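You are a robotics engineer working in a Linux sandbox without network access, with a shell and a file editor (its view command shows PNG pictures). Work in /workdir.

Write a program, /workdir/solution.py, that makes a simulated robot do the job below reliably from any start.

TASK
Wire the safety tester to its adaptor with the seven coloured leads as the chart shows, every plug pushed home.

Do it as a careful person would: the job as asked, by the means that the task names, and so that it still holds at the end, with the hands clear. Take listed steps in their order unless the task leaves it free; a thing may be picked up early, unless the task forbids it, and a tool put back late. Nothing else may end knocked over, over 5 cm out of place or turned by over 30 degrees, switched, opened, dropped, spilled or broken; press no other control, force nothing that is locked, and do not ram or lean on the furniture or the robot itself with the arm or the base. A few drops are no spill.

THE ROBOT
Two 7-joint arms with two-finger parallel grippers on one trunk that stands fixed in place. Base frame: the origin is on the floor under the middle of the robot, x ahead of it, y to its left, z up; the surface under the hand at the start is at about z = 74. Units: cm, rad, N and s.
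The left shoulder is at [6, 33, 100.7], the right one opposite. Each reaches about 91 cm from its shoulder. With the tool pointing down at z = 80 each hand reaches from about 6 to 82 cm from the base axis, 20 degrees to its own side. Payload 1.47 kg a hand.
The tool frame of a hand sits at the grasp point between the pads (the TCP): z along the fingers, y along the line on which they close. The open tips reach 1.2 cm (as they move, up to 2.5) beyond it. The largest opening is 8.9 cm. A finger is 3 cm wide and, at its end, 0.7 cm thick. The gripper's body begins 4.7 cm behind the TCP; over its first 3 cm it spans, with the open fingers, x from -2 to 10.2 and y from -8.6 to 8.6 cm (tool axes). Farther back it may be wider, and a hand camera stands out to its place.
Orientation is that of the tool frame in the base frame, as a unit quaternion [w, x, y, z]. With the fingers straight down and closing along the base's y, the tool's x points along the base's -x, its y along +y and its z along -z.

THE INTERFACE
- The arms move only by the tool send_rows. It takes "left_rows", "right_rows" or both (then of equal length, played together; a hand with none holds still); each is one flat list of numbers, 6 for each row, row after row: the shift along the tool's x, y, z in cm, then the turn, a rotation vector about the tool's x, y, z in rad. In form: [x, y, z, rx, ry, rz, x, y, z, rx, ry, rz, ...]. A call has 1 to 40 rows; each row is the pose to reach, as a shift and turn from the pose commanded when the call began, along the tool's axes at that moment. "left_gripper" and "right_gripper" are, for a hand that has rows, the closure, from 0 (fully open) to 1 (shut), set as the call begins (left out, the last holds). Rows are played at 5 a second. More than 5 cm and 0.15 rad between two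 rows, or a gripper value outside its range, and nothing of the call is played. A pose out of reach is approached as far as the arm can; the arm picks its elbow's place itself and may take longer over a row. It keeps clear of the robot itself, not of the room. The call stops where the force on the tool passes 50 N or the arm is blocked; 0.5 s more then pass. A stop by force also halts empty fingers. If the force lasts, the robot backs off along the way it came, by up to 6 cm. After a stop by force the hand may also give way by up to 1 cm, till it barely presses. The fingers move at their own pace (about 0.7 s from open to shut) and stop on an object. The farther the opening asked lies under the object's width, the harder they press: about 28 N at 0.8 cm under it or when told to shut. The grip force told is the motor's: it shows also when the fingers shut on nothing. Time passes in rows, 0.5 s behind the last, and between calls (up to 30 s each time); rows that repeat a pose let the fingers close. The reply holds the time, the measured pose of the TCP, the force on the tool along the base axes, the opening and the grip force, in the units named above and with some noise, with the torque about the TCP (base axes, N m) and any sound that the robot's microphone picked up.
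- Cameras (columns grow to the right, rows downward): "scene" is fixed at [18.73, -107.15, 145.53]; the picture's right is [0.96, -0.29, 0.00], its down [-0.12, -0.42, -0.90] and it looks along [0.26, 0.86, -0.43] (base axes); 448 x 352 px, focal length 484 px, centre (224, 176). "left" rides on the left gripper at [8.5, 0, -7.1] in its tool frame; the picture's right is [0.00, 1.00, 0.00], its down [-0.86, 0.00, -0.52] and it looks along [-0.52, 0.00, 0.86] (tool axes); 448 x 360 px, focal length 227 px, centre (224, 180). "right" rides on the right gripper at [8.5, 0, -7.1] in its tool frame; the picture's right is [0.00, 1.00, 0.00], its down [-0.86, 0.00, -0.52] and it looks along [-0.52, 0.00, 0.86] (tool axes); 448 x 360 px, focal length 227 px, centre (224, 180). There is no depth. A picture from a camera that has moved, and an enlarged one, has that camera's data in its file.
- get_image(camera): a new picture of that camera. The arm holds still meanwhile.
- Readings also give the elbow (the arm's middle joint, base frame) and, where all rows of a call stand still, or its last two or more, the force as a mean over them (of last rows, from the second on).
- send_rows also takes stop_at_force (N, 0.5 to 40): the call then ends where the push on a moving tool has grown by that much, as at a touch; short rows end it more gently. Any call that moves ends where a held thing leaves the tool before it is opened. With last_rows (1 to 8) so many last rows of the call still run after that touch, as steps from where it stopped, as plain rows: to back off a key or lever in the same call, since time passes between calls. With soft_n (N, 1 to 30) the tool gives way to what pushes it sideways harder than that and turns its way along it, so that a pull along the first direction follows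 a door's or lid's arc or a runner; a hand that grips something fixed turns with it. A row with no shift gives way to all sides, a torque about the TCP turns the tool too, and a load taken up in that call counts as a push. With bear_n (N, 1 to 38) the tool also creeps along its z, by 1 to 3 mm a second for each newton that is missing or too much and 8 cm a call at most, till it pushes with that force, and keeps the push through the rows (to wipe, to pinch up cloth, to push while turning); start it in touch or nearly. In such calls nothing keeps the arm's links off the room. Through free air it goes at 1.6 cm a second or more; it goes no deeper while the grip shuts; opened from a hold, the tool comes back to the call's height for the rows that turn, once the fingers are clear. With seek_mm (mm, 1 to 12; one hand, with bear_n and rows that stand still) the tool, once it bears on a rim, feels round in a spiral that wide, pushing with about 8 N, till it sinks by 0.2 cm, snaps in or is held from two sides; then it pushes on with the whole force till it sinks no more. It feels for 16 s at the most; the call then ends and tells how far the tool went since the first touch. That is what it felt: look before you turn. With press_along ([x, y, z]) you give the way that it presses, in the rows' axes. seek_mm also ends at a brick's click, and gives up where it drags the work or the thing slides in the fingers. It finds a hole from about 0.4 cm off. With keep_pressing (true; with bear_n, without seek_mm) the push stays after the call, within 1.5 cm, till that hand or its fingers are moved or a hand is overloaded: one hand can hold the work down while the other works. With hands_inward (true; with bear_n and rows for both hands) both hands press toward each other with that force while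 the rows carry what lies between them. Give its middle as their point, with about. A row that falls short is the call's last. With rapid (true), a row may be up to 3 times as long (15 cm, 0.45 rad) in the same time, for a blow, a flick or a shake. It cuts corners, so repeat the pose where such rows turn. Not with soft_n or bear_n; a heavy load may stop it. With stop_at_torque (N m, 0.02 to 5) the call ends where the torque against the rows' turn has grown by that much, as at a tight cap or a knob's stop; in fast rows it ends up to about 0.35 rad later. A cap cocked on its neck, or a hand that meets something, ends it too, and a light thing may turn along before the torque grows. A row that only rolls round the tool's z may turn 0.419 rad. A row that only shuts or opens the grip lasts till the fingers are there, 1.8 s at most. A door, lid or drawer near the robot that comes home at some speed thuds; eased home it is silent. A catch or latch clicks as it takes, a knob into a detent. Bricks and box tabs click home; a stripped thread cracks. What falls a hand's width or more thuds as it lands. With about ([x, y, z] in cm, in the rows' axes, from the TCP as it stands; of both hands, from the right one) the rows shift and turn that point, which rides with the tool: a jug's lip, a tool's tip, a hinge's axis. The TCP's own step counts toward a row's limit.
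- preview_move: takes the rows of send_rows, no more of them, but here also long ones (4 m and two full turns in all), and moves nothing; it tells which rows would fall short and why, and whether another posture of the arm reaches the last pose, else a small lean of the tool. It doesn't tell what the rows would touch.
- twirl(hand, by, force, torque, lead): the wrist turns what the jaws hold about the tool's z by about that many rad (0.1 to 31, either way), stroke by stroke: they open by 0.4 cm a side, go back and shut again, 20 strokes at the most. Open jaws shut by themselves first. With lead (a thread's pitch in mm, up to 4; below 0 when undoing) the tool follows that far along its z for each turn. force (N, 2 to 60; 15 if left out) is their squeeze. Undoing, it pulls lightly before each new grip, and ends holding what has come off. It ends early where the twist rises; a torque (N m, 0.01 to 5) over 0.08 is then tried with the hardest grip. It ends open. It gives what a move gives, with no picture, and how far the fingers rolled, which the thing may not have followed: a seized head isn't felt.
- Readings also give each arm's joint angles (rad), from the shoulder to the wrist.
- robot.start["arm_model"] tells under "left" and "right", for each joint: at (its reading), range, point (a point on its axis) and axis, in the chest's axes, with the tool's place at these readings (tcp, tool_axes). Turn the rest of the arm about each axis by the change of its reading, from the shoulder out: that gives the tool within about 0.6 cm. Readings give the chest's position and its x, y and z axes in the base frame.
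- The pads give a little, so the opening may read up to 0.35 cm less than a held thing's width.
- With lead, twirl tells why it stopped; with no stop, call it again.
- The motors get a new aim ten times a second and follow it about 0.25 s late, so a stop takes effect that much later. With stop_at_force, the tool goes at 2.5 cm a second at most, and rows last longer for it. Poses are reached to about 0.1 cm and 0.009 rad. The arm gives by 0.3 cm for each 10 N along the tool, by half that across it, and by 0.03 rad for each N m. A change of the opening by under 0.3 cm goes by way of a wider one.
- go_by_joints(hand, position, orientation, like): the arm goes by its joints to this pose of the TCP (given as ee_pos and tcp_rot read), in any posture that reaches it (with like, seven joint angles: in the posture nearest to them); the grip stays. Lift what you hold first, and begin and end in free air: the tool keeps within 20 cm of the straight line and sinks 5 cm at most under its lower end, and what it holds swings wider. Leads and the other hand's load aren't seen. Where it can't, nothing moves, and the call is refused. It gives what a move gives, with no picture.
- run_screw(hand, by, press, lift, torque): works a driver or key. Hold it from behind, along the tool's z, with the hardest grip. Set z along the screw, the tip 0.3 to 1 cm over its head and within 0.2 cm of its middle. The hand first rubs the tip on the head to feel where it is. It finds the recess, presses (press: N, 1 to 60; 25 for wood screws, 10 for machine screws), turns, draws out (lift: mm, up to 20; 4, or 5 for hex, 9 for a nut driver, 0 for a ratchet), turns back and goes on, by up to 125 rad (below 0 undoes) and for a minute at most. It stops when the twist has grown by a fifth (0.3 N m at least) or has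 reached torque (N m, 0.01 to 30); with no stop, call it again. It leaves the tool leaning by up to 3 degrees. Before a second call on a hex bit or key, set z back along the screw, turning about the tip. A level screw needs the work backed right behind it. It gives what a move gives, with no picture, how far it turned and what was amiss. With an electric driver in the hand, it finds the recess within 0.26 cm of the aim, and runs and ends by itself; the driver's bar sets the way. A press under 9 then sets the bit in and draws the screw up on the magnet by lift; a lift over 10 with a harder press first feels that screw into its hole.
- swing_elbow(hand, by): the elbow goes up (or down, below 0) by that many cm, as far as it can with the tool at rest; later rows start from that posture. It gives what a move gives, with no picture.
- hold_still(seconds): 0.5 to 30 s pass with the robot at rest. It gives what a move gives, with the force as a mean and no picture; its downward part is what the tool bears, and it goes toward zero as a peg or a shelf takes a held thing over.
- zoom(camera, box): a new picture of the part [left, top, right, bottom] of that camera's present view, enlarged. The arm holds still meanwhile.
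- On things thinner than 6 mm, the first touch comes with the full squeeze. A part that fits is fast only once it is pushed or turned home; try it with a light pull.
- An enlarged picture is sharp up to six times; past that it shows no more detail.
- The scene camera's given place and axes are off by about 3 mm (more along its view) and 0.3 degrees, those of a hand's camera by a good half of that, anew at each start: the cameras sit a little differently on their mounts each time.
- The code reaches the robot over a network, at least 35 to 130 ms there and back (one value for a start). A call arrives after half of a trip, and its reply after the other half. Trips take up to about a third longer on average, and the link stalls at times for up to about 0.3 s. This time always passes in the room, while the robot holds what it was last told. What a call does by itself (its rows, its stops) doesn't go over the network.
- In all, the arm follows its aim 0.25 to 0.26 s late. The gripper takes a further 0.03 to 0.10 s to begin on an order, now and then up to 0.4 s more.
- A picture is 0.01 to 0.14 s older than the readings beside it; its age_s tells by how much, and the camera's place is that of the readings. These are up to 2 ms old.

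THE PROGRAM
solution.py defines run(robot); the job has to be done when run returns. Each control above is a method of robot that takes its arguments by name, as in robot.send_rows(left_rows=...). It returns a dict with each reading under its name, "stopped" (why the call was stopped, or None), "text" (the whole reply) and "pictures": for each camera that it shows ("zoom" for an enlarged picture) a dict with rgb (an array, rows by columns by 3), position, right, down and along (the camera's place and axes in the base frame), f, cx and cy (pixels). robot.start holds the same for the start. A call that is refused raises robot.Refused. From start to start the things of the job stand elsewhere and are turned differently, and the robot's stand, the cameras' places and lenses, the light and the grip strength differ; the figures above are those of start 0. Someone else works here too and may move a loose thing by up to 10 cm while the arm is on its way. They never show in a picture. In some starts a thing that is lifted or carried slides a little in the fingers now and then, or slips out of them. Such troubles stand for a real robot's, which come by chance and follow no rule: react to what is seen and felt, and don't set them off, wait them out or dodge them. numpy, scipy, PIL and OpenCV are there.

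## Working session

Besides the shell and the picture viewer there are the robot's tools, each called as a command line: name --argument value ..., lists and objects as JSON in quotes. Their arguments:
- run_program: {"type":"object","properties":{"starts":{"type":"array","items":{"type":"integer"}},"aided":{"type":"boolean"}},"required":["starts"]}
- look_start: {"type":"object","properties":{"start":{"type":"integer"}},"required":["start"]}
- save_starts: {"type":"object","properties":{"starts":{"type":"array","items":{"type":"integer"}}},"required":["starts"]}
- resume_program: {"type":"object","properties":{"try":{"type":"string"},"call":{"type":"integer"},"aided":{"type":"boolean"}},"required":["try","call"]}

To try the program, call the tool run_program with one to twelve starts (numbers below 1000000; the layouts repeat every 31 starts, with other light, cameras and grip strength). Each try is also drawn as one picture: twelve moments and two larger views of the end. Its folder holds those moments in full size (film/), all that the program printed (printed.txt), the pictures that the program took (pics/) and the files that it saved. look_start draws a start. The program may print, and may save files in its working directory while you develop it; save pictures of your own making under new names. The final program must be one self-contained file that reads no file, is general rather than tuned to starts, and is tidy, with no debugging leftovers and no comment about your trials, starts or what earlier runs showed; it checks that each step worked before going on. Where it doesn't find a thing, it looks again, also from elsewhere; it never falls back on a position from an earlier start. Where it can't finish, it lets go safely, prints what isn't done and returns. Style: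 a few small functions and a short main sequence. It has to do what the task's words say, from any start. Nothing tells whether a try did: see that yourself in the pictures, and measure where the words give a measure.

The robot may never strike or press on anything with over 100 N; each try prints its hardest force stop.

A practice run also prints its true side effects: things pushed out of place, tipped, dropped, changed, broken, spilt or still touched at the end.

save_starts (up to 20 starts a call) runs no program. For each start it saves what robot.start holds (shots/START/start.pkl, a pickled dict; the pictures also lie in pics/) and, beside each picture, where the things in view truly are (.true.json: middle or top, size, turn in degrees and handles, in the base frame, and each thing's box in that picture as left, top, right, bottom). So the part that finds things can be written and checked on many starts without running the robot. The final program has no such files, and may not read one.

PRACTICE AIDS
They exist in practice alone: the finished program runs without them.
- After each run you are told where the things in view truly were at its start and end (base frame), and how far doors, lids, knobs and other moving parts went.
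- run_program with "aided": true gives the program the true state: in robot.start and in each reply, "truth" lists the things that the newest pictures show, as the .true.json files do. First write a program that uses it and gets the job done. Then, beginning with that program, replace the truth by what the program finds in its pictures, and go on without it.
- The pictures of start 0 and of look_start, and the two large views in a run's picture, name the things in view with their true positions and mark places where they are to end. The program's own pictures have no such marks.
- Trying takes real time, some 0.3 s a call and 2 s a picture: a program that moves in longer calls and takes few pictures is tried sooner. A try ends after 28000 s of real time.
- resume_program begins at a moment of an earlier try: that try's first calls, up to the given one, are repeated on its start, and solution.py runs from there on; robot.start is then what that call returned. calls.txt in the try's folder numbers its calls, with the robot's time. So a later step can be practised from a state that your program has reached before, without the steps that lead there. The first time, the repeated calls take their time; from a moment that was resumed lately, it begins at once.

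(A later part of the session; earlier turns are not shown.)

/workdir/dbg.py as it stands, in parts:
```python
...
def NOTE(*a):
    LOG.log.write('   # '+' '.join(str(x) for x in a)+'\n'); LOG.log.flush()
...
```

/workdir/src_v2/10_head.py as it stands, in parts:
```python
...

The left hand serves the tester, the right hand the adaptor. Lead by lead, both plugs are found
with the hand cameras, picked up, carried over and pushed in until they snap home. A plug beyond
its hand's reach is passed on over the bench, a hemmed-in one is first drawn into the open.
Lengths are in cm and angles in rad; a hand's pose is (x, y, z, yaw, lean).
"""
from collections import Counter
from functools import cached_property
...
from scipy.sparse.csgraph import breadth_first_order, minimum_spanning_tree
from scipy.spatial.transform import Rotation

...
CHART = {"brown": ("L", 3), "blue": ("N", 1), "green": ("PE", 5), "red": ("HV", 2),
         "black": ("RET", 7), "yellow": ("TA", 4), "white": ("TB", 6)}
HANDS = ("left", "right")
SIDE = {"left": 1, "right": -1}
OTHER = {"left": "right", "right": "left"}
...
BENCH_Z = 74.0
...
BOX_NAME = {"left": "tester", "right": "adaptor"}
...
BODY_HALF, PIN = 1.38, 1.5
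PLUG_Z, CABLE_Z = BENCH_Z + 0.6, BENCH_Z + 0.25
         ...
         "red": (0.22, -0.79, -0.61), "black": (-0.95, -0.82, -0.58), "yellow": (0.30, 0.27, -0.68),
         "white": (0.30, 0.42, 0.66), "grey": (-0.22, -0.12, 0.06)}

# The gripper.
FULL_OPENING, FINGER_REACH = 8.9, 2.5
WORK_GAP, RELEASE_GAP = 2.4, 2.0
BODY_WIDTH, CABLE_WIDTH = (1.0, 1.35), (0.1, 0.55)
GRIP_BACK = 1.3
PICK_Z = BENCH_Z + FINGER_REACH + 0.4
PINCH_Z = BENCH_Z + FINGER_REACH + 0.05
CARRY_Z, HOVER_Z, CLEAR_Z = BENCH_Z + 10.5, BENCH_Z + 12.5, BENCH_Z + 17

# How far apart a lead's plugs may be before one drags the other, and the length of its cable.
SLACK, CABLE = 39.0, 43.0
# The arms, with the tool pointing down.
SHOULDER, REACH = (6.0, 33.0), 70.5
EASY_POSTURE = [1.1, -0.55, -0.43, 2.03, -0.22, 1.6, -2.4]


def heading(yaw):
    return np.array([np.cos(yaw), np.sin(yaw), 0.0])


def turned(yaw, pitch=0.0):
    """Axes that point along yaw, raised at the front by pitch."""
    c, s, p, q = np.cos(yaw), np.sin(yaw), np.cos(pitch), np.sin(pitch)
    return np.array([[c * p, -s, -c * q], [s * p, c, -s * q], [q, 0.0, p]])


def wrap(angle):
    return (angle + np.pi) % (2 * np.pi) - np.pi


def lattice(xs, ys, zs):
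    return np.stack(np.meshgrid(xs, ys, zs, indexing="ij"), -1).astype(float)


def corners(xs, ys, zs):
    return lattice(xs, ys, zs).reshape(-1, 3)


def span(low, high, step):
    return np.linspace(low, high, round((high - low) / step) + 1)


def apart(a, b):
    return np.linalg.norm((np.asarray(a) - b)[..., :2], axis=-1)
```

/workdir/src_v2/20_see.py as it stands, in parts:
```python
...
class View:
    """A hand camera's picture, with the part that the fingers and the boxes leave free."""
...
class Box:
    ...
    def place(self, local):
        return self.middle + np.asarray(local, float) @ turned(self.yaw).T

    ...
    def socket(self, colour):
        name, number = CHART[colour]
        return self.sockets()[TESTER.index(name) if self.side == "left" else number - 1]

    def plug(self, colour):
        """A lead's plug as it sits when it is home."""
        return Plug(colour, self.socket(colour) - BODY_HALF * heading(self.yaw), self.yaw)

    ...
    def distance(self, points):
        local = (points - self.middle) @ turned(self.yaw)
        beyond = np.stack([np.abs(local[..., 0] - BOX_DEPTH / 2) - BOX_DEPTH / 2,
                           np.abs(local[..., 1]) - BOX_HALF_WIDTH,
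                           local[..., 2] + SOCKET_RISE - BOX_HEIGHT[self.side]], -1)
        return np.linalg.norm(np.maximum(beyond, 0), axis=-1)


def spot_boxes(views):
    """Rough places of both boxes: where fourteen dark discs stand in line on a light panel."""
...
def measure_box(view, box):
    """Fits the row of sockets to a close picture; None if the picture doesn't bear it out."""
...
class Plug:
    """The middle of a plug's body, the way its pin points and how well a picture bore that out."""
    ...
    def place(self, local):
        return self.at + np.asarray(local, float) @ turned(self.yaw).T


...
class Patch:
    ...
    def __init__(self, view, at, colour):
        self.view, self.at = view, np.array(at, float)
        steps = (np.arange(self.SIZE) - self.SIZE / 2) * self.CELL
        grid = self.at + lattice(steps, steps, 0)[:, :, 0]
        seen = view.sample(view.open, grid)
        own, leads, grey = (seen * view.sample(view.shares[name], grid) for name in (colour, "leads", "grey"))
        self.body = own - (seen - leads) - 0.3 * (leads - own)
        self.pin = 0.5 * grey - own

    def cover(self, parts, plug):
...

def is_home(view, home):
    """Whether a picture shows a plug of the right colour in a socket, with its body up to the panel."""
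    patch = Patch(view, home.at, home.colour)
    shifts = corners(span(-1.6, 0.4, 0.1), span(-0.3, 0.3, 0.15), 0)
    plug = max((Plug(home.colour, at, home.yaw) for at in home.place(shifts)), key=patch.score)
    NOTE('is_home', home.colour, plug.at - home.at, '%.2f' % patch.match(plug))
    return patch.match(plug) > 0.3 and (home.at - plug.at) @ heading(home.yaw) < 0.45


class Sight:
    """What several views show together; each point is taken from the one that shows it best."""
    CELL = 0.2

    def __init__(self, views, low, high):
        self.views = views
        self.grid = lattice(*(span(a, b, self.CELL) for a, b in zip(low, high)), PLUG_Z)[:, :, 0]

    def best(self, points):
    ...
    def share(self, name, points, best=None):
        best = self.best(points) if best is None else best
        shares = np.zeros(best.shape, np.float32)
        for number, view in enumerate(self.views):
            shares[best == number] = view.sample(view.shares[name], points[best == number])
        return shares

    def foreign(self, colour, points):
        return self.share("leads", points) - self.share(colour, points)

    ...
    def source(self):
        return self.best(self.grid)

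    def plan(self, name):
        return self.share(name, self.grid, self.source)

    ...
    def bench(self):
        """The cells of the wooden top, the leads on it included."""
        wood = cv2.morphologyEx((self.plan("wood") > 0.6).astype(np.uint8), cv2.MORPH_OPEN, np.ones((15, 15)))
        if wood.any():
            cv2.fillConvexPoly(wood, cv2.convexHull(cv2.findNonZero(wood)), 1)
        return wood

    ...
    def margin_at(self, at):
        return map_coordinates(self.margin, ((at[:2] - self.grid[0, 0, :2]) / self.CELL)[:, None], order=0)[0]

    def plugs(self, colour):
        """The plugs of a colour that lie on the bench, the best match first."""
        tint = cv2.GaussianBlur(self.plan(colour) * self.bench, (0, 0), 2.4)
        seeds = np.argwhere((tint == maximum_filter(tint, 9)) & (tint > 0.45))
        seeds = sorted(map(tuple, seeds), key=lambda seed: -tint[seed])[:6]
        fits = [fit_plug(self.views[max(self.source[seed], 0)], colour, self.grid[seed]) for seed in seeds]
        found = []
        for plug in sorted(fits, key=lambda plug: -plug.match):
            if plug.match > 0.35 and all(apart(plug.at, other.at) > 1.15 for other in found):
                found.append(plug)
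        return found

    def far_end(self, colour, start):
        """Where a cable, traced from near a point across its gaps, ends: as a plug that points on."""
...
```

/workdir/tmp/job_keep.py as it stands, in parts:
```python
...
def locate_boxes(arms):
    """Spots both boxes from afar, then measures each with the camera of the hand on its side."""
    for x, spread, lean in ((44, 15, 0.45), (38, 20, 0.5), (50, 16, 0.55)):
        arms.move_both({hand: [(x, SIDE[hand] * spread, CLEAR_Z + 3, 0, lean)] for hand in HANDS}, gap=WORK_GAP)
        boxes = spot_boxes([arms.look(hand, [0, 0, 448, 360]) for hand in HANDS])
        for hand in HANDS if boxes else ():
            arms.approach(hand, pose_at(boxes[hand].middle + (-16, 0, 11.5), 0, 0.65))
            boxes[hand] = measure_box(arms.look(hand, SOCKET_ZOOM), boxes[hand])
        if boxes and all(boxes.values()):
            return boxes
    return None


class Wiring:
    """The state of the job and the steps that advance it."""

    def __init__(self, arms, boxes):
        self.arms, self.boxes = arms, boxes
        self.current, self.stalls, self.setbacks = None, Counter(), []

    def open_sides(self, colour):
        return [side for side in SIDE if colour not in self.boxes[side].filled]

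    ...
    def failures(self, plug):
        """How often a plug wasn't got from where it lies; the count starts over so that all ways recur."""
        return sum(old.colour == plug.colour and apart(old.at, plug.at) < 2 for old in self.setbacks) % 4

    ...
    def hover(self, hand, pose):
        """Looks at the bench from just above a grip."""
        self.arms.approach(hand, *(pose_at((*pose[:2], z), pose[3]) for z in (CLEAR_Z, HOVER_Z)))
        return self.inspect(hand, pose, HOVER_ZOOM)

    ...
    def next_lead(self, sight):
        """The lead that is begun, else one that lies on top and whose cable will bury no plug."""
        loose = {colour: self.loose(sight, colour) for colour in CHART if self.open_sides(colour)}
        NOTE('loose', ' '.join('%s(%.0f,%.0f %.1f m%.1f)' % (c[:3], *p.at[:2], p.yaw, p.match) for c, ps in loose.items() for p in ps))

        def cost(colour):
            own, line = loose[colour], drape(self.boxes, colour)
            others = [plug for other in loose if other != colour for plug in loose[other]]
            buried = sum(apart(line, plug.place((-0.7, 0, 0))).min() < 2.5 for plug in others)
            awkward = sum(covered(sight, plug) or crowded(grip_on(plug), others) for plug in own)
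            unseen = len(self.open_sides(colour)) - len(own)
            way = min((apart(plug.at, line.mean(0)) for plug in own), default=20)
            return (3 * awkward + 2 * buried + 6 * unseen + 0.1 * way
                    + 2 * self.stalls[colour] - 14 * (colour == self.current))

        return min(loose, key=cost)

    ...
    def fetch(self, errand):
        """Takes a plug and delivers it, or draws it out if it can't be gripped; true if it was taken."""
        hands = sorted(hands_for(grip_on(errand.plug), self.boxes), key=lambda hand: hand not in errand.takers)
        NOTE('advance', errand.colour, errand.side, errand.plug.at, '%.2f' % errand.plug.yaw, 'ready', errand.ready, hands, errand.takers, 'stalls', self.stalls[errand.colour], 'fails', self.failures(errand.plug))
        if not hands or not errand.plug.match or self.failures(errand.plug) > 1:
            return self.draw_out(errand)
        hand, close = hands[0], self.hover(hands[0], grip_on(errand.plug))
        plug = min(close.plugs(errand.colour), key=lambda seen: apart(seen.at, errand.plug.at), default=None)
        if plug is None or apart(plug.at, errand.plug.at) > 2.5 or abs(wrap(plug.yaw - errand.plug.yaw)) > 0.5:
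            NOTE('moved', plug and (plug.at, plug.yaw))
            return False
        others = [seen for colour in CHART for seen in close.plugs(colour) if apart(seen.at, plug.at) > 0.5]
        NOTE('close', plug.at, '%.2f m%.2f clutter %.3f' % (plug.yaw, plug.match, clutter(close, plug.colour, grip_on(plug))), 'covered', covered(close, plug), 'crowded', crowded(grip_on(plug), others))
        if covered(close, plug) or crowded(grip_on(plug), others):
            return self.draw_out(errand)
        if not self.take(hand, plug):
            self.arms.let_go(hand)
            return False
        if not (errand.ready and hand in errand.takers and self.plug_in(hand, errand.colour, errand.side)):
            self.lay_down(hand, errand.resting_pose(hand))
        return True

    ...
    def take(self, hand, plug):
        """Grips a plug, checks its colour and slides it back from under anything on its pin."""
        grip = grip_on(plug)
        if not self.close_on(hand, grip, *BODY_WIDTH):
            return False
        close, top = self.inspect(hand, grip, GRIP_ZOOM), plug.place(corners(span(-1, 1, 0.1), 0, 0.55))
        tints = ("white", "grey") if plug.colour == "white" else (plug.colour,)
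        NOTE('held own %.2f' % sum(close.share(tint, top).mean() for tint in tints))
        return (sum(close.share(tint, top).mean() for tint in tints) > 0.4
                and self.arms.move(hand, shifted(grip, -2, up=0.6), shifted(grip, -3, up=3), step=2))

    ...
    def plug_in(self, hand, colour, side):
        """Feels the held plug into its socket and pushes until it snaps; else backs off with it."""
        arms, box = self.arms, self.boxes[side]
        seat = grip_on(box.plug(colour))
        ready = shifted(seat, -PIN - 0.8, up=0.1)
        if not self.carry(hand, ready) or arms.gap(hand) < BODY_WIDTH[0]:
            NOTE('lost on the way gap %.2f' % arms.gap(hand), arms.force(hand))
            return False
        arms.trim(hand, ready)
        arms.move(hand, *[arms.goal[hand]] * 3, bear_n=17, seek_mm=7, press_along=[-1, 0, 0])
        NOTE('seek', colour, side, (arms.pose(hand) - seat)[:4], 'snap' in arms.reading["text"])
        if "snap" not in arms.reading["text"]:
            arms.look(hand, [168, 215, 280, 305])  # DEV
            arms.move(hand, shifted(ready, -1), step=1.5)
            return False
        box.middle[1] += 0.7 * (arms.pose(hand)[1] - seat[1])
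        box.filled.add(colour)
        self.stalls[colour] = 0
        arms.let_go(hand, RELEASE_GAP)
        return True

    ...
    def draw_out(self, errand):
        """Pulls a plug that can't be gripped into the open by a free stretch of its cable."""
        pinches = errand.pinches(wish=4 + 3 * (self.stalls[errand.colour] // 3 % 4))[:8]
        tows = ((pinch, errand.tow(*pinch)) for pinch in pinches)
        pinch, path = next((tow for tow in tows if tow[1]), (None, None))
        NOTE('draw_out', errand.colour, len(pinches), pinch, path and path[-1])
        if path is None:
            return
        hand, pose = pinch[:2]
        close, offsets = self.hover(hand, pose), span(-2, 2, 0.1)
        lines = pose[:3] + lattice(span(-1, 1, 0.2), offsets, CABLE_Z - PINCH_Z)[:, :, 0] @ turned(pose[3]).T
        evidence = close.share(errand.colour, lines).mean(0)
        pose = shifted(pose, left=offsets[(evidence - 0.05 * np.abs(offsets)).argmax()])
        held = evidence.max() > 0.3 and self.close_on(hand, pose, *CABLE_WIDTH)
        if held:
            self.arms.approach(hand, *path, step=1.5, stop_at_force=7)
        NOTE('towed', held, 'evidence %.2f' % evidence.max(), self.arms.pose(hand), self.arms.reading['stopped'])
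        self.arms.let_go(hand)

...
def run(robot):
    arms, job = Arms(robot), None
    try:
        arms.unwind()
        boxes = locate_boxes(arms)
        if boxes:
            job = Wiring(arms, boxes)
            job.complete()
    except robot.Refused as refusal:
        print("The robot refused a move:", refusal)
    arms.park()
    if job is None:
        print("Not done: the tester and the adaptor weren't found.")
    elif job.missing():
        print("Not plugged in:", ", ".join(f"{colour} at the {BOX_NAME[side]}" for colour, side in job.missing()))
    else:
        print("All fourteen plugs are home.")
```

View /workdir/tmp/a.png

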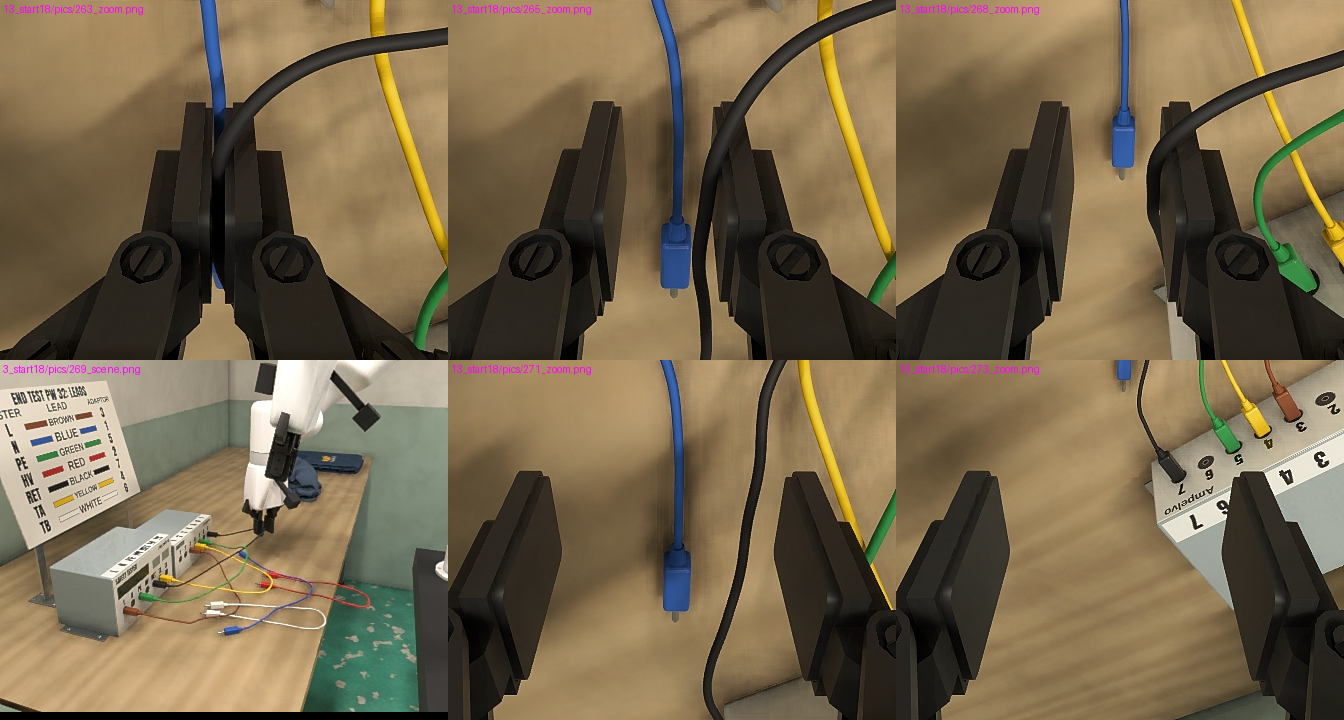

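```bash
cd /workdir && python3 - <<'E'
import re
p='src/10_head.py'; s=open(p).read()
s=s.replace('''The left hand serves the tester, the right hand the adaptor. Lead by lead, both plugs are found
with the hand cameras, picked up, carried over and pushed in until they snap home. A plug beyond
its hand's reach is passed on over the bench, a hemmed-in one is first drawn into the open.
''','''Lead by lead, the plugs that its cable would bury are first laid aside. Then both its plugs are
found with the hand cameras, carried over and pushed in until they snap home. A plug that no one
hand can take all the way is passed on over the bench, a hemmed-in one is drawn into the open.
''')
s=s.replace('''from scipy.spatial.transform''','''from scipy.spatial import KDTree
from scipy.spatial.transform''')
s=s.replace('''"grey": (-0.22, -0.12, 0.06)}
''','''"grey": (-0.22, -0.12, 0.06)}
MAY_LOOK_GREY = ("black", "white")
''')
s=s.replace('''WORK_GAP, RELEASE_GAP = 2.4, 2.0''','''WORK_GAP, RELEASE_GAP, WIDE_GAP = 2.4, 2.0, 6.0''')
s=s.replace('''FINGER_REACH + 0.05
CARRY_Z, HOVER_Z, CLEAR_Z = BENCH_Z + 10.5, BENCH_Z + 12.5, BENCH_Z + 17
''','''FINGER_REACH + 0.12
HOVER_Z, CLEAR_Z = BENCH_Z + 12.5, BENCH_Z + 17

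# Forces in N: one that ends a guarded move before a plug can pop out, and one that seats a plug.
GENTLE, FIRM = 5, 20
''')
s=s.replace('''SHOULDER, REACH = (6.0, 33.0), 70.5
EASY_POSTURE = [1.1, -0.55, -0.43, 2.03, -0.22, 1.6, -2.4]
''','''SHOULDER, NEAREST = (6.0, 33.0), 24.0
EASY_TURN, MOST_TURN, MOST_SKEW = 0.15, 4.5, 0.3
EASY_POSTURE = [0.35, -0.6, 0.25, 2.2, 0.1, 1.5, -2.6]
''')
open(p,'w').write(s)

p='src/20_see.py'; s=open(p).read()
a=s.index('def is_home'); b=s.index('class Sight')
s=s[:a]+s[b:]
s=s.replace('''        self.body = own - (seen - leads) - 0.3 * (leads - own)
        self.pin = 0.5 * grey - own
''','''        self.body = own - (seen - leads) - 0.3 * (leads - own) + GLOSS * grey * (colour in MAY_LOOK_GREY)
        self.pin = 0.5 * grey - own
''')
open(p,'w').write(s)
E
cat > src/30_move.py <<'E'


# ---------------------------------------------------------------- moving

def bearing(hand, at):
    """The way from a hand's shoulder to a point, and how far that is on the level."""
    dx, dy = at[0] - SHOULDER[0], at[1] - SIDE[hand] * SHOULDER[1]
    return np.arctan2(dy, dx), np.hypot(dx, dy)


def reach(z):
    """How far from its shoulder a hand gets at a height without quite stretching the arm."""
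    return 7.6 + np.sqrt(63 ** 2 - (z - 76) ** 2)


def wrist_turn(hand, pose):
    """How far a pose turns the wrist from near its stop; it has a whole turn's way from there."""
    return wrap(SIDE[hand] * (pose[3] - bearing(hand, pose)[0]) - 2) + 2


def reaches(hand, pose):
    return NEAREST < bearing(hand, pose)[1] < reach(pose[2]) and 0 < wrist_turn(hand, pose) < MOST_TURN


def pose_at(at, yaw=0.0, lean=0.0):
    return np.array([*at, yaw, lean], float)


def shifted(pose, ahead=0.0, left=0.0, up=0.0):
    return pose_at(pose[:3] + turned(pose[3]) @ (ahead, left, up), *pose[3:])


def at_height(pose, z):
    return shifted(pose, up=z - pose[2])


def eased(hand, pose):
    """A pose, turned outward as far as it takes to keep the wrist off its stop."""
    return pose + (0, 0, 0, SIDE[hand] * max(EASY_TURN - wrist_turn(hand, pose), 0), 0)


def glide(hand, start, end, count):
    """So many poses on a straight way, with the wrist turning evenly and the hand kept within reach."""
    poses = np.linspace(start, end, count)
    for pose, turn in zip(poses, np.linspace(wrist_turn(hand, start), wrist_turn(hand, end), count)):
        way, far = bearing(hand, pose)
        pose[:4] = *pose[:3] - max(far - reach(pose[2]), 0) * heading(way), way + SIDE[hand] * turn
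    return poses


def tool_axes(pose):
    return turned(pose[3], pose[4]) * (-1, 1, -1)


class Arms:
    """Moves the hands through poses and keeps the last readings."""

    def __init__(self, robot):
        self.robot, self.reading = robot, robot.start
        self.aim, self.goal = {}, {}
        self.wary = False       # while set, every move ends at a light pull
        self.strained = False   # set when a plug was heard to pop out or a move was stopped by force
        self.resume()

    def ask(self, control, **arguments):
        reply = getattr(self.robot, control)(**arguments)
        self.strained |= "pop" in reply["text"] or "limit" in (reply.get("stopped") or "")
        return reply

    def frame(self, hand):
        w, x, y, z = self.reading[f"{hand}_tcp_rot"]
        return np.array(self.reading[f"{hand}_ee_pos"]), Rotation.from_quat([x, y, z, w]).as_matrix()

    def pose(self, hand):
        at, axes = self.frame(hand)
        pose = pose_at(at, np.arctan2(-axes[0, 1], axes[1, 1]), np.arcsin(-axes[2, 0]))
        pose[3] = bearing(hand, at)[0] + SIDE[hand] * wrist_turn(hand, pose)
        return pose

    def gap(self, hand):
        return self.reading[f"{hand}_finger_gap"]

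    def holds(self, hand):
        return 0.1 < self.gap(hand) < 1.7

    def resume(self, hands=HANDS):
        """Goes on from where the hands are, as the robot does after a stop."""
        for hand in hands:
            self.aim[hand], self.goal[hand] = self.frame(hand), self.pose(hand)

    def mend_posture(self, poses):
        """Takes an arm that is wound up or has its elbow out to a pose in free air, in an easy posture."""
        for hand, pose in poses.items():
            joints = self.reading[f"{hand}_joint angles"]
            if (abs(joints[0] - EASY_POSTURE[0]) > 0.55 or joints[6] > 0) and self.goal[hand][2] > HOVER_Z:
                x, y, z, w = Rotation.from_matrix(tool_axes(pose)).as_quat().tolist()
                with suppress(self.robot.Refused):
                    self.reading = self.ask("go_by_joints", hand=hand, position=pose[:3].tolist(),
                                            orientation=[w, x, y, z], like=EASY_POSTURE)
                self.resume([hand])

    def steps(self, hand, waypoints, step):
        poses = [self.goal[hand]]
        for pose in waypoints:
            for count in range(2, 200):
                part = glide(hand, poses[-1], pose, count)[1:]
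                strides = np.diff([poses[-1], *part], axis=0) / (step, step, step, 0.13, 0.13)
                if max(np.linalg.norm(kind, axis=1).max() for kind in np.split(strides, [3], 1)) <= 1:
                    break
            poses += list(part)
        return poses[1:]

    def send(self, poses, gap, options):
        """One call with a row for each pose; False if it was cut short."""
        call = options or ({"stop_at_force": GENTLE} if self.wary else {})
        for hand, path in poses.items():
            at, axes = self.aim[hand]
            call = {**call, f"{hand}_rows": [float(value) for pose in path for value in (
                *axes.T @ (pose[:3] - at), *Rotation.from_matrix(axes.T @ tool_axes(pose)).as_rotvec())]}
            if gap is not None:
                call[f"{hand}_gripper"] = 1 - gap / FULL_OPENING
        self.reading = self.ask("send_rows", **call)
        for hand, path in poses.items():
            self.aim[hand], self.goal[hand] = (path[-1][:3], tool_axes(path[-1])), path[-1]
        short = [hand for hand in poses if self.reading["stopped"] or "bear_n" in options
                 or np.linalg.norm((self.pose(hand) - self.goal[hand]) * (1, 1, 1, 10, 10)) > 1.5]
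        self.resume(short)
        return not short

    def move_both(self, waypoints, gap=None, step=4.5, **options):
        paths = {hand: self.steps(hand, poses, step) for hand, poses in waypoints.items()}
        count = max(map(len, paths.values()))
        paths = {hand: path + path[-1:] * (count - len(path)) for hand, path in paths.items()}
        return all(self.send({hand: path[i:i + 23] for hand, path in paths.items()}, gap, options)
                   for i in range(0, count, 23))

    def move(self, hand, *waypoints, **options):
        return self.move_both({hand: waypoints}, **options)

    def approach(self, hand, *waypoints, **options):
        """Moves one hand while the other makes room for it."""
        other = OTHER[hand]
        aside, paths = self.raised(other), {hand: waypoints}
        room = max(SIDE[other] * pose[1] for pose in waypoints) + 30
        if SIDE[other] * aside[1] < room:
            paths[other] = [eased(other, pose_at((aside[0], SIDE[other] * room, aside[2]), 0, aside[4]))]
        return self.move_both(paths, **options)

    def raised(self, hand):
        return at_height(self.goal[hand], max(self.goal[hand][2], CLEAR_Z))

    def trim(self, hand, pose):
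        """Takes out what the arm's friction left of the way to a pose."""
        miss = np.array(pose[:3]) - self.pose(hand)[:3]
        if np.abs(miss).max() > 0.12:
            self.move(hand, self.goal[hand] + (*miss, 0, 0))

    def close_on(self, hand, pose):
        """Comes down on a pose and, unless something is in the way, shuts the fingers; gives their gap."""
        self.move(hand, shifted(pose, up=5), shifted(pose, up=2.5))
        self.move(hand, pose, stop_at_force=GENTLE)
        if self.pose(hand)[2] < pose[2] + 0.35:
            self.trim(hand, pose)
            self.move(hand, self.goal[hand], gap=0)
        NOTE('close_on gap %.2f' % self.gap(hand), self.reading[f"{hand}_force"])
        return self.gap(hand)

    def push(self, hand, **options):
        """Presses straight ahead with what a hand holds; true if that snapped home."""
        self.move(hand, *[self.goal[hand]] * (3 if options else 8), bear_n=FIRM, press_along=[-1, 0, 0], **options)
        return "snap" in self.reading["text"]

    def let_go(self, hand, gap=WORK_GAP):
        """Opens the fingers and rises; if a cable has caught on them, goes back down and opens wide."""
        here = self.goal[hand]
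        top = at_height(here, CLEAR_Z + 10 * self.wary)
        self.move(hand, here, gap=gap)
        for twist in (0, 0.8, -0.8):
            self.move(hand, shifted(here, up=2), top, stop_at_force=GENTLE)
            if not self.reading["stopped"]:
                return
            NOTE('hooked', twist)
            self.move(hand, eased(hand, shifted(here, up=3) + (0, 0, 0, twist, 0)), gap=WIDE_GAP, stop_at_force=FIRM)

    def park(self):
        """Sets down whatever a hand still holds and lifts both hands clear."""
        for hand in filter(self.holds, HANDS):
            self.move(hand, at_height(self.goal[hand], PICK_Z), stop_at_force=GENTLE)
            self.let_go(hand)
        self.move_both({hand: [self.raised(hand), REST[hand]] for hand in HANDS})

    def look(self, hand, box, boxes=()):
        picture = self.ask("zoom", camera=hand, box=box)["pictures"]["zoom"]
        return View(picture, self.pose(hand), self.gap(hand), boxes)


REST = {hand: pose_at((42, SIDE[hand] * 20, BENCH_Z + 32)) for hand in HANDS}
E
sed -i 's/^from collections import Counter$/from collections import Counter\nfrom contextlib import suppress/' src/10_head.py
grep -o "stopped in row[^']*'" runs/011_start*/log.txt | sed 's/.*hand): //' | sed 's/[0-9]\+/N/g' | cut -c1-90 | sort | uniq -c; grep -h -o "'stopped[^']*'" runs/011_start*/log.txt | grep -v 'in row' | cut -c1-150 | sort | uniq -c
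```

```text
     81 it sank and bears again, or is held from two sides; the commanded pose is now the measured
     20 the force on the tool changed by as much as was asked; the commanded pose now lies on the 
     10 the force on the tool passed its limit at N N (the readings are from after the stop); the 
      4 the held thing left the tool; the commanded pose is now the measured one'
```

```bash
cd /workdir && python3 - <<'E'
p='src/30_move.py'; s=open(p).read()
a=s.index('    def push('); b=s.index('    def let_go')
s=s[:a]+'''    def push(self, hand, force, rows=8, **options):
        """Presses straight ahead with what a hand holds; true if that snapped home."""
        self.move(hand, *[self.goal[hand]] * rows, bear_n=force, press_along=[-1, 0, 0], **options)
        return "snap" in self.reading["text"]

'''+s[b:]
open(p,'w').write(s)
p='src/10_head.py'; s=open(p).read()
s=s.replace('''# Forces in N: one that ends a guarded move before a plug can pop out, and one that seats a plug.
GENTLE, FIRM = 5, 20''','''# Forces in N: one that ends a guarded move before a plug can pop out, and two that seat a plug.
GENTLE, FIRM, HARD = 5, 17, 22''')
s=s.replace('MAY_LOOK_GREY = ("black", "white")\n','MAY_LOOK_GREY, GLOSS = ("black", "white"), 1.3\n')
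open(p,'w').write(s)
E
cat > src/40_plan.py <<'E'


# ---------------------------------------------------------------- planning

GRIPPER_SHAPE = np.vstack([corners((-1.6, 1.6), (-2.7, 2.7), (-2.5, 0)),
                           corners((-1, 1), (-6.5, -4.5, 4.5, 6.5), 4.2),
                           corners((-3, 0, 2.3), span(-5.2, 5.2, 2.6), (4.5, 8)),
                           corners((-10.3, -7, 3.5, 5.7), (-2, 0, 2), 7.6),
                           corners((-10.3, -7), (-1.5, 1.5), 4.7)])
SOCKET_ROOM = 8.0


def fits(hand, pose, boxes):
    """Whether a hand gets to a pose on the bench without touching a box or the plugs in it."""
    shape = pose[:3] + GRIPPER_SHAPE @ turned(pose[3]).T
    return reaches(hand, pose) and all(
        box.distance(shape).min() > 0.5 and all(apart(pose[:3], box.socket(lead)) > SOCKET_ROOM for lead in box.filled)
        for box in boxes.values())


def grip_on(plug, flip=0.0):
    """The pose that holds a plug by the rear of its body, with the fingertips over lying cables."""
    return pose_at(plug.place((-GRIP_BACK, 0, PICK_Z - PLUG_Z)), plug.yaw + flip)


def ways_to(pose, boxes):
    """The ways to put a hand on a pose, as (hand, pose, flip): if need be a little askew or turned about."""
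    ways = []
    for flip in (0, np.pi):
        for hand in sorted(HANDS, key=lambda hand: bearing(hand, pose)[1]):
            near = eased(hand, pose + (0, 0, 0, flip, 0))
            if abs(near[3] - pose[3] - flip) < MOST_SKEW and fits(hand, near, boxes):
                ways.append((hand, near, flip))
    return ways


def takers(seat):
    """The hands that reach a seated plug, the nearer first."""
    hands = sorted(HANDS, key=lambda hand: bearing(hand, seat)[1])
    return hands[:1] + [hand for hand in hands[1:] if bearing(hand, seat)[1] < reach(seat[2]) - 1.5]


def covered(sight, plug):
    """Whether other cables lie across a plug."""
    top = np.vstack([corners(span(-1.1, 1.1, 0.1), (-0.25, 0, 0.25), 0.55), corners(span(-2.8, -1.8, 0.05), 0, 0.1)])
    return (sight.foreign(plug.colour, plug.place(top)) > 0.6).mean() > 0.04


def crowded(plug, plugs):
    """Whether a fingertip that grips a plug would come down on one of the others."""
    points = [other.place((along, 0, 0)) for other in plugs if apart(other.at, plug.at) > 0.5
              for along in (-1.3, 0, 1.3, 2.4)]
    local = np.abs((np.reshape(points, (-1, 3)) - grip_on(plug)[:3]) @ turned(plug.yaw))
    return ((local[:, 0] < 2.0) & (local[:, 1] < 2.45)).any()


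def clutter(sight, colour, pose):
    """The share of the bench between and under the fingers that other leads take."""
    window = corners(span(-1.8, 1.8, 0.15), span(-2, 2, 0.15), CABLE_Z - pose[2])
    return sight.foreign(colour, pose[:3] + window @ turned(pose[3]).T).mean()


def follow(sight, plug, length=24):
    """Points a cm apart on the cable that leaves a plug, each with the way back to the plug."""
    at, yaw, turns = plug.place((-2.3, 0, CABLE_Z - PLUG_Z)), plug.yaw, span(-0.6, 0.6, 0.06)
    for _ in range(length):
        rays = at - np.array([np.outer(span(0.4, 2.4, 0.2), heading(yaw + turn)) for turn in turns])
        evidence = sight.share(plug.colour, rays).mean(1) - 0.2 * turns ** 2
        if evidence.max() < 0.1:
            return
        yaw += turns[evidence.argmax()]
        at = at - heading(yaw)
        yield at, yaw


def drape(boxes, colour):
    """Points that fill the part of the bench which a lead's cable encloses once both its plugs are in."""
    first, last = (boxes[side].socket(colour) for side in SIDE)
    sag = 0.59 * np.sqrt(CABLE ** 2 - apart(first, last) ** 2)
    t = span(0, 1, 0.025)[:, None]
    row = first + (last - first) * t * t * (3 - 2 * t)
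    return np.vstack(np.linspace(row, row - (3.5 + 3 * sag * t * (1 - t)) * heading(0), 16))[:, :2]


def clearance(boxes, colours, points):
    """How far points lie outside of what these leads enclose."""
    return KDTree(np.vstack([drape(boxes, colour) for colour in colours])).query(points[..., :2])[0]


def in_the_way(boxes, colour, plug):
    """Whether another lead's plug would be hard to get at once this lead is in."""
    return plug.colour != colour and (
        clearance(boxes, [colour], plug.at) < 3.2
        or any(apart(grip_on(plug)[:3], box.socket(colour)) < SOCKET_ROOM + 0.5 for box in boxes.values()))


class Errand:
    """A loose plug, the box that it belongs in and where its lead's other end is."""

    def __init__(self, sight, boxes, plug, side, other_end):
        self.sight, self.boxes, self.plug, self.side, self.other_end = sight, boxes, plug, side, other_end
        self.colour, self.socket = plug.colour, boxes[side].socket(plug.colour)
        self.takers = takers(grip_on(boxes[side].plug(self.colour)))
        way = self.socket - other_end
        self.ready = SIDE[side] * way[1] > -2 and apart(way, 0) < SLACK

    def direct(self, hand, flip):
        return self.ready and hand in self.takers and not flip

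    def grip(self):
        """The best way to take the plug, as (hand, flip); None if there is none."""
        ways = [(hand, flip) for hand, _, flip in ways_to(grip_on(self.plug), self.boxes)]
        return min(ways, default=None, key=lambda way: self.takers.index(way[0]) if self.direct(*way) else 2)

    def open_places(self, toll=0.08):
        """Bare spots that no cable will bury, toward the socket and within the slack, the best first."""
        sight, outward = self.sight, SIDE[self.side]
        taken = cv2.blur(sight.plan("leads") - 0.5 * sight.plan(self.colour), (31, 21))[::4, ::4]
        grid, margin = sight.grid[::4, ::4], sight.margin[::4, ::4]
        depth, y = self.socket[0] - grid[..., 0], grid[..., 1]
        lane = max(outward * self.boxes[OTHER[self.side]].socket(self.colour)[1] + 2, outward * self.other_end[1] + 4)
        neighbours = [plug.at for colour in CHART for plug in sight.plugs(colour) if plug is not self.plug]
        wants = [(3, 4.5 - clearance(self.boxes, CHART, grid)), (0.3, 9 - margin), (3, 5 - margin), (0.5, 21 - depth),
                 (2, lane - outward * y), (0.5, apart(grid, self.other_end) - SLACK + 2),
                 *((2, 6 - apart(grid, at)) for at in neighbours)]
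        cost = (30 * taken + toll * apart(grid, self.plug.at) + 0.06 * np.abs(y - self.socket[1])
                + sum(weight * np.maximum(lack, 0) for weight, lack in wants))
        return grid.reshape(-1, 3)[np.argsort(cost, axis=None)[:1500]]

    def resting_pose(self, hand, flip):
        """Where a hand lays the plug down so that it can be taken to its socket from there."""
        laid = (Plug(self.colour, at, SIDE[self.side] * yaw) for at in self.open_places() for yaw in (0.7, 0.4, 0, -0.4))
        return next((grip_on(plug, flip) for plug in laid if fits(hand, grip_on(plug, flip), self.boxes)
                     and wrist_turn(hand, grip_on(plug, flip)) > EASY_TURN
                     and any(reaches(taker, shifted(grip_on(plug), 3)) for taker in self.takers)), None)

    def pinches(self, wish):
        """Free stretches of the cable about that far behind the plug, as (hand, pose, flip, length)."""
        options = []
        for length, (at, yaw) in enumerate(follow(self.sight, self.plug), 3):
            pose = pose_at((*at[:2], PINCH_Z), yaw)
            cost = (60 * clutter(self.sight, self.colour, pose) + 0.2 * abs(length - wish)
                    + 3 * max(3 - self.sight.margin_at(at), 0))
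            options += [(cost + 0.3 * way[2], *way, length) for way in ways_to(pose, self.boxes)]
        return [option[1:] for option in sorted(options, key=lambda option: option[0])]

    def tow(self, hand, pinch, flip, length):
        """The way of a hand that trails the plug to a bare spot on that length of its cable."""
        start = eased(hand, shifted(pinch, -3 * np.cos(flip), up=2.5))
        for at in self.open_places(toll=0.15):
            way = self.plug.at - at
            laid = Plug(self.colour, at, np.arctan2(way[1], way[0]))
            end = pose_at(laid.place((-length, 0, start[2] - PLUG_Z)), laid.yaw + flip)
            if apart(way, 0) < (6 if self.plug.match else 12) or self.sight.margin_at(end) < 3:
                continue
            path = glide(hand, start, end, 6)
            if (abs(path[-1, 3] - path[0, 3]) < 2.5 and all(fits(hand, pose, self.boxes) for pose in (*path, end))
                    and ways_to(grip_on(laid), self.boxes)):
                return [start, shifted(end, up=-1)]
        return None
E
cat > src/50_job.py <<'E'


# ---------------------------------------------------------------- the job

SURVEY_ZOOMS = ([15, 25, 240, 206], [208, 25, 433, 206])
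HOVER_ZOOM, GRIP_ZOOM, SOCKET_ZOOM = [112, 60, 336, 240], [149, 170, 299, 290], [140, 105, 308, 240]

# Where the hands watch the bench from: how far before the panels, how far to each side, at what lean.
VIEWPOINTS = ((29, 21, 0.2), (26, 32, 0.25), (27, 19, -0.05))
MAX_STEPS, PATIENCE = 70, 9


def locate_boxes(arms):
    """Spots both boxes from afar, then measures each with the camera of the hand on its side."""
    for x, spread, lean in ((44, 15, 0.45), (38, 20, 0.5), (50, 16, 0.55)):
        arms.move_both({hand: [pose_at((x, SIDE[hand] * spread, CLEAR_Z + 3), 0, lean)] for hand in HANDS}, WORK_GAP)
        boxes = spot_boxes([arms.look(hand, [0, 0, 448, 360]) for hand in HANDS])
        for hand in HANDS if boxes else ():
            arms.approach(hand, pose_at(boxes[hand].middle + (-16, 0, 11.5), 0, 0.65))
            boxes[hand] = measure_box(arms.look(hand, SOCKET_ZOOM), boxes[hand])
        if boxes and all(boxes.values()):
            return boxes
    return None


class Wiring:
    """The state of the job and the steps that advance it."""

    def __init__(self, arms, boxes):
        self.arms, self.boxes = arms, boxes
        self.middle = (boxes["left"].middle + boxes["right"].middle) / 2
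        self.current, self.stalls, self.setbacks, self.tangled = None, Counter(), [], set()

    def open_sides(self, colour):
        return [side for side in SIDE if colour not in self.boxes[side].filled]

    def missing(self):
        return [(colour, side) for colour in CHART for side in self.open_sides(colour)]

    def failures(self, plug):
        """How often a plug wasn't got from where it lies; the count starts over so that all ways recur."""
        return sum(old.colour == plug.colour and apart(old.at, plug.at) < 2 for old in self.setbacks) % 4

    # Looking

    def survey(self, back, spread, lean):
        arms, (x, y, _) = self.arms, self.middle
        watch = {hand: eased(hand, pose_at((x - back, y + SIDE[hand] * spread, BENCH_Z + 36), 0, lean)) for hand in HANDS}
        arms.move_both({hand: [arms.raised(hand), watch[hand]] for hand in HANDS}, WORK_GAP)
        arms.mend_posture(watch)
        views = [arms.look(hand, zoom, self.boxes.values()) for hand in HANDS for zoom in SURVEY_ZOOMS]
        return Sight(views, (x - 46, y - 60), (x + 16, y + 56))

    def loose(self, sight, colour):
        plugs = [plug for plug in sight.plugs(colour) if self.failures(plug) < 3]
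        return plugs[:len(self.open_sides(colour))]

    def inspect(self, hand, pose, zoom):
        return Sight([self.arms.look(hand, zoom, self.boxes.values())], pose[:2] - 12, pose[:2] + 12, close=True)

    def hover(self, hand, pose):
        """Looks at the bench from just above a grip."""
        self.arms.approach(hand, at_height(pose, CLEAR_Z), at_height(pose, HOVER_Z), gap=WORK_GAP)
        return self.inspect(hand, pose, HOVER_ZOOM)

    # Choosing

    def next_lead(self, sight, plugs):
        """The lead that is begun, else one that lies free and in the middle, with few plugs in its way."""
        NOTE('loose', ' '.join('%s(%.0f,%.0f %.1f m%.1f)' % (p.colour[:3], *p.at[:2], p.yaw, p.match) for p in plugs))

        def cost(colour):
            own = [plug for plug in plugs if plug.colour == colour]
            others = [plug for plug in plugs if in_the_way(self.boxes, colour, plug)]
            awkward = sum(covered(sight, plug) or crowded(plug, plugs) for plug in own + others)
            hindering = sum(any(in_the_way(self.boxes, other, plug) for other, _ in self.missing()) for plug in own)
            unseen = len(self.open_sides(colour)) - len(own)
            way = np.mean([abs(plug.at[1] - self.middle[1]) for plug in own] or 20)
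            return (2 * len(others) - 2 * hindering + 3 * awkward + 6 * unseen + 0.3 * way
                    + 4 * max(self.stalls[colour] - PATIENCE, 0) - 14 * (colour == self.current))

        NOTE('costs', {c[:3]: round(float(cost(c)), 1) for c in CHART if self.open_sides(c)})
        return min(filter(self.open_sides, CHART), key=cost)

    def errands(self, sight, colour, plugs):
        """Allots a lead's loose plugs to the boxes, the one farther left to the tester."""
        ends = dict(zip(self.open_sides(colour), sorted(plugs, key=lambda plug: -plug.at[1])))
        places = {side: ends[side].at if side in ends else self.boxes[side].socket(colour) for side in SIDE}
        return [Errand(sight, self.boxes, plug, side, places[OTHER[side]]) for side, plug in ends.items()]

    def clearing_errand(self, sight, plugs):
        """The laying aside of a plug that is in the current lead's way, if there is one."""
        errands = [errand for colour in CHART for errand in self.errands(sight, colour, self.loose(sight, colour))
                   if in_the_way(self.boxes, self.current, errand.plug) and self.stalls[self.current] < PATIENCE]
        for errand in errands:
            errand.ready = False
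        return min(errands, default=None, key=lambda errand: covered(sight, errand.plug) or crowded(errand.plug, plugs))

    def wiring_errand(self, sight):
        """The current lead's plug to move now. If one isn't seen from anywhere, its cable's end stands in."""
        colour, sides = self.current, self.open_sides(self.current)
        for viewpoint in VIEWPOINTS[1:]:
            if len(self.loose(sight, colour)) < len(sides):
                sight = self.survey(*viewpoint)
        plugs = self.loose(sight, colour)
        if len(plugs) < len(sides):
            plugs.append(sight.far_end(colour, plugs[0].at if plugs else self.boxes[OTHER[sides[0]]].socket(colour)))
            NOTE('far end', colour, plugs[-1] and (plugs[-1].at, plugs[-1].yaw))
        return max(self.errands(sight, colour, filter(None, plugs)), default=None,
                   key=lambda errand: (not errand.plug.match, errand.ready, apart(errand.plug.at, errand.socket)))

    # Handling

    def step(self):
        """Moves one plug: out of the current lead's way, home if it can go there, else to a better place."""
        sight = self.survey(*VIEWPOINTS[0])
        plugs = [plug for colour in CHART for plug in self.loose(sight, colour)]
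        wired = [colour for colour in CHART if not self.open_sides(colour)]
        self.tangled |= {plug.colour for plug in plugs if wired and clearance(self.boxes, wired, plug.at) < 1}
        self.current = self.next_lead(sight, plugs)
        self.stalls[self.current] += 1
        errand = self.clearing_errand(sight, plugs) or self.wiring_errand(sight)
        if errand and not self.fetch(errand):
            self.setbacks.append(errand.plug)
        self.arms.wary = False

    def fetch(self, errand):
        """Takes a plug and delivers it, or draws it out if it can't be gripped; true if it was taken."""
        NOTE('advance', errand.colour, errand.side, errand.plug.at, '%.2f' % errand.plug.yaw, 'ready', errand.ready, errand.grip(), errand.takers, 'stalls', self.stalls[errand.colour], 'fails', self.failures(errand.plug), 'for', self.current, 'tangled', errand.colour in self.tangled)
        if not errand.grip() or not errand.plug.match or self.failures(errand.plug) > 1:
            return self.draw_out(errand)
        hand, flip = errand.grip()
        close = self.hover(hand, eased(hand, grip_on(errand.plug, flip)))
        plug = min(close.plugs(errand.colour), key=lambda seen: apart(seen.at, errand.plug.at), default=None)
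        if plug is None or apart(plug.at, errand.plug.at) > 2.5 or abs(wrap(plug.yaw - errand.plug.yaw)) > 0.5:
            NOTE('moved', plug and (plug.at, plug.yaw))
            return False
        NOTE('close', plug.at, '%.2f m%.2f clutter %.3f' % (plug.yaw, plug.match, clutter(close, plug.colour, grip_on(plug))), 'covered', covered(close, plug), 'crowded', crowded(plug, [seen for colour in CHART for seen in close.plugs(colour)]))
        if covered(close, plug) or crowded(plug, [seen for colour in CHART for seen in close.plugs(colour)]):
            return self.draw_out(errand)
        grip = eased(hand, grip_on(plug, flip))
        if not self.take(hand, grip, flip, plug.colour):
            self.arms.let_go(hand)
            return False
        if errand.direct(hand, flip) and self.plug_in(hand, errand.colour, errand.side):
            return True
        return self.lay_down(hand, errand.resting_pose(hand, flip), grip)

    def take(self, hand, grip, flip, colour):
        """Grips a plug, checks its width and colour and slides it back from under anything on its pin."""
        if not BODY_WIDTH[0] < self.arms.close_on(hand, grip) < BODY_WIDTH[1]:
            return False
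        close, ahead = self.inspect(hand, grip, GRIP_ZOOM), np.cos(flip)
        top = [shifted(grip, ahead * (GRIP_BACK + along), up=PLUG_Z + 0.55 - PICK_Z)[:3] for along in span(-1, 1, 0.1)]
        tints = (colour, "grey") if colour in MAY_LOOK_GREY else (colour,)
        self.arms.wary = colour in self.tangled
        NOTE('held own %.2f' % sum(close.share(tint, np.array(top)).mean() for tint in tints))
        return (sum(close.share(tint, np.array(top)).mean() for tint in tints) > 0.4
                and self.arms.move(hand, shifted(grip, -2 * ahead, up=0.6), shifted(grip, -3 * ahead, up=3), step=2))

    def carry(self, hand, goal):
        """Takes what a hand holds over to a pose, above the other plugs and well in front of the boxes."""
        here, lane = self.arms.goal[hand], self.middle[0] - 10
        over = [eased(hand, pose_at((min(pose[0], lane), pose[1], CLEAR_Z), pose[3])) for pose in (here, goal)]
        return self.arms.approach(hand, at_height(here, CLEAR_Z - 4), *over, shifted(goal, up=1.5), goal, step=3.2)

    def lay_down(self, hand, pose, origin):
        """Lays the held plug at a pose or, if its cable won't let it get there, back where it was."""
        arms = self.arms
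        laid = pose is not None and arms.holds(hand) and self.carry(hand, shifted(pose, up=0.2))
        if not laid and arms.holds(hand):
            self.carry(hand, shifted(origin, up=0.2))
        NOTE('lay_down', pose, 'gap %.2f' % arms.gap(hand), laid)
        arms.let_go(hand)
        return laid

    def plug_in(self, hand, colour, side):
        """Feels the held plug into its socket and pushes until it snaps; else backs off with it."""
        arms, box = self.arms, self.boxes[side]
        seat = grip_on(box.plug(colour))
        ready = shifted(seat, -PIN - 0.8, up=0.1)
        if not self.carry(hand, ready) or arms.gap(hand) < BODY_WIDTH[0]:
            NOTE('lost on the way gap %.2f' % arms.gap(hand), arms.reading[f"{hand}_force"])
            return False
        arms.trim(hand, ready)
        home = arms.push(hand, FIRM, rows=3, seek_mm=7)
        NOTE('seek', colour, side, (arms.pose(hand) - seat)[:4], home)
        if not (home or arms.holds(hand) and arms.push(hand, HARD)):
            arms.look(hand, [168, 215, 280, 305])  # DEV
            arms.move(hand, shifted(ready, -1), step=1.5)
            return False
        NOTE('seated', (arms.pose(hand) - seat)[:4])
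        box.middle[1] += 0.7 * np.clip(arms.pose(hand)[1] - seat[1], -0.2, 0.2)
        box.filled.add(colour)
        self.stalls[colour] = 0
        arms.let_go(hand, RELEASE_GAP)
        return True

    def draw_out(self, errand):
        """Pulls a plug that can't be gripped into the open by a free stretch of its cable."""
        pinches = errand.pinches(wish=4 + 3 * (len(self.setbacks) // 3 % 4))[:8]
        tows = ((pinch, errand.tow(*pinch)) for pinch in pinches)
        pinch, path = next((tow for tow in tows if tow[1]), (None, None))
        NOTE('draw_out', errand.colour, len(pinches), pinch, path and path[-1])
        if path is None:
            return
        arms, (hand, pose, _, _) = self.arms, pinch
        close, offsets = self.hover(hand, pose), span(-2, 2, 0.1)
        lines = pose[:3] + lattice(span(-1, 1, 0.2), offsets, CABLE_Z - PINCH_Z)[:, :, 0] @ turned(pose[3]).T
        evidence = close.share(errand.colour, lines).mean(0)
        pose = shifted(pose, left=offsets[(evidence - 0.05 * np.abs(offsets)).argmax()])
        held = evidence.max() > 0.3 and CABLE_WIDTH[0] < arms.close_on(hand, pose) < CABLE_WIDTH[1]
        arms.wary = True
        if held:
            arms.approach(hand, *path, step=1.5)
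        NOTE('towed', held, 'evidence %.2f' % evidence.max(), arms.pose(hand), arms.reading['stopped'])
        arms.let_go(hand)

    def press_all(self):
        """Takes hold of each plug that went in and presses it home; one that is gone counts as loose again."""
        arms = self.arms
        for box in self.boxes.values():
            for colour in sorted(box.filled, key=lambda colour: box.socket(colour)[1]):
                seat = grip_on(box.plug(colour))
                hand = takers(seat)[0]
                arms.approach(hand, arms.raised(hand), at_height(seat, CLEAR_Z), gap=RELEASE_GAP)
                gap = arms.close_on(hand, seat)
                if gap < BODY_WIDTH[0]:
                    box.filled.remove(colour)
                elif gap < BODY_WIDTH[1]:
                    arms.push(hand, FIRM)
                NOTE('press', colour, box.side, 'gap %.2f' % gap, (arms.pose(hand) - seat)[:4])
                arms.let_go(hand, RELEASE_GAP)

    def complete(self):
        """Works until all plugs are in, and goes over them whenever they may have been pulled."""
        for _ in range(MAX_STEPS):
            self.step()
            if self.arms.strained:
                self.press_all()
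                self.arms.strained = False
            if not self.missing():
                return


def run(robot):
    arms, job = Arms(robot), None
    try:
        arms.mend_posture(REST)
        boxes = locate_boxes(arms)
        if boxes:
            job = Wiring(arms, boxes)
            job.complete()
    except robot.Refused as refusal:
        print("The robot refused a move:", refusal)
    arms.park()
    if job is None:
        print("Not done: the tester and the adaptor weren't found.")
    elif job.missing():
        print("Not plugged in:", ", ".join(f"{colour} at the {BOX_NAME[side]}" for colour, side in job.missing()))
    else:
        print("All fourteen plugs are home.")
E
python3 - <<'E'
p='/workdir/src/20_see.py'; s=open(p).read()
s=s.replace('''    def __init__(self, views, low, high):
        self.views = views
''','''    def __init__(self, views, low, high, close=False):
        self.views, self.close, self.found = views, close, {}
''')
s=s.replace('''        """The cells of the wooden top, the leads on it included."""
''','''        """The cells of the wooden top, the leads on it included; a close look shows nothing else."""
        if self.close:
            return np.ones(self.source.shape, np.uint8)
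''')
s=s.replace('''        """The plugs of a colour that lie on the bench, the best match first."""
''','''        """The plugs of a colour that lie on the bench, the best match first."""
        if colour in self.found:
            return self.found[colour]
''')
s=s.replace('''        found = []
        for plug in sorted(fits''','''        found = self.found[colour] = []
        for plug in sorted(fits''')
open(p,'w').write(s)
E
cat t4.py | head -40; cat t6.py | head -30
```

```text
from off import *
import re
for d in ('runs/010_start0','runs/010_start13','runs/010_start21'):
    log=open(d+'/log.txt').read().split('\n'); col=None; want={}
    for l in log:
        if '# advance' in l: col=l.split()[2]
        if 'zoom' in l and 'take>inspect' in l: want[int(l.split()[0])]=col
    B={}
    for p,m in shots(d):
        for e in m['truth'] or []:
            if 'plug' not in e['name']: B.setdefault(e['name'],set()).add(tuple(np.round(e.get('centre',e.get('top')),1)))
        if m['n'] in want:
            v=view(p,m['gap']); pose=poseof(loadpic(p))
            pts=pose[:3]+corners(span(0.3,2.3,0.1),(-.2,0,.2),0.55+PLUG_Z-PICK_Z)@turned(pose[3]).T
            s={c:float(v.sample(v.shares[c],pts).mean()) for c in (*TINTS,'wood')}
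            o=sorted(s,key=s.get)[::-1]
            print(d[-7:],m['n'],want[m['n']],' '.join('%s %.2f'%(c,s[c]) for c in o[:3]))
    print(B)
from off import *
from maps import surveys,getboxes
from tools_mont import mont
d='runs/010_start13'; b=getboxes(d); S=surveys(d); x,y,_=(b['left'].middle+b['right'].middle)/2
out=[]
for k,fl,fr in ((16,'brown yellow','brown yellow white'),(27,'brown yellow red green black','brown yellow red green black white')):
    b['left'].filled=set(fl.split()); b['right'].filled=set(fr.split())
    s=Sight([view(p,2.4,b.values()) for p,_ in S[k]],(x-46,y-60),(x+16,y+56))
    im=sum(s.plan(n)[...,None]*np.array(c) for n,c in PAL.items())*(0.5+0.5*s.bench[...,None])
    out.append(im[::-1,::-1].astype(np.uint8))
    print(k,[(c,p.at,round(p.match,2)) for c in CHART for p in s.plugs(c)])
mont(out,'tmp/a.png',2,1.5,['',''])
```

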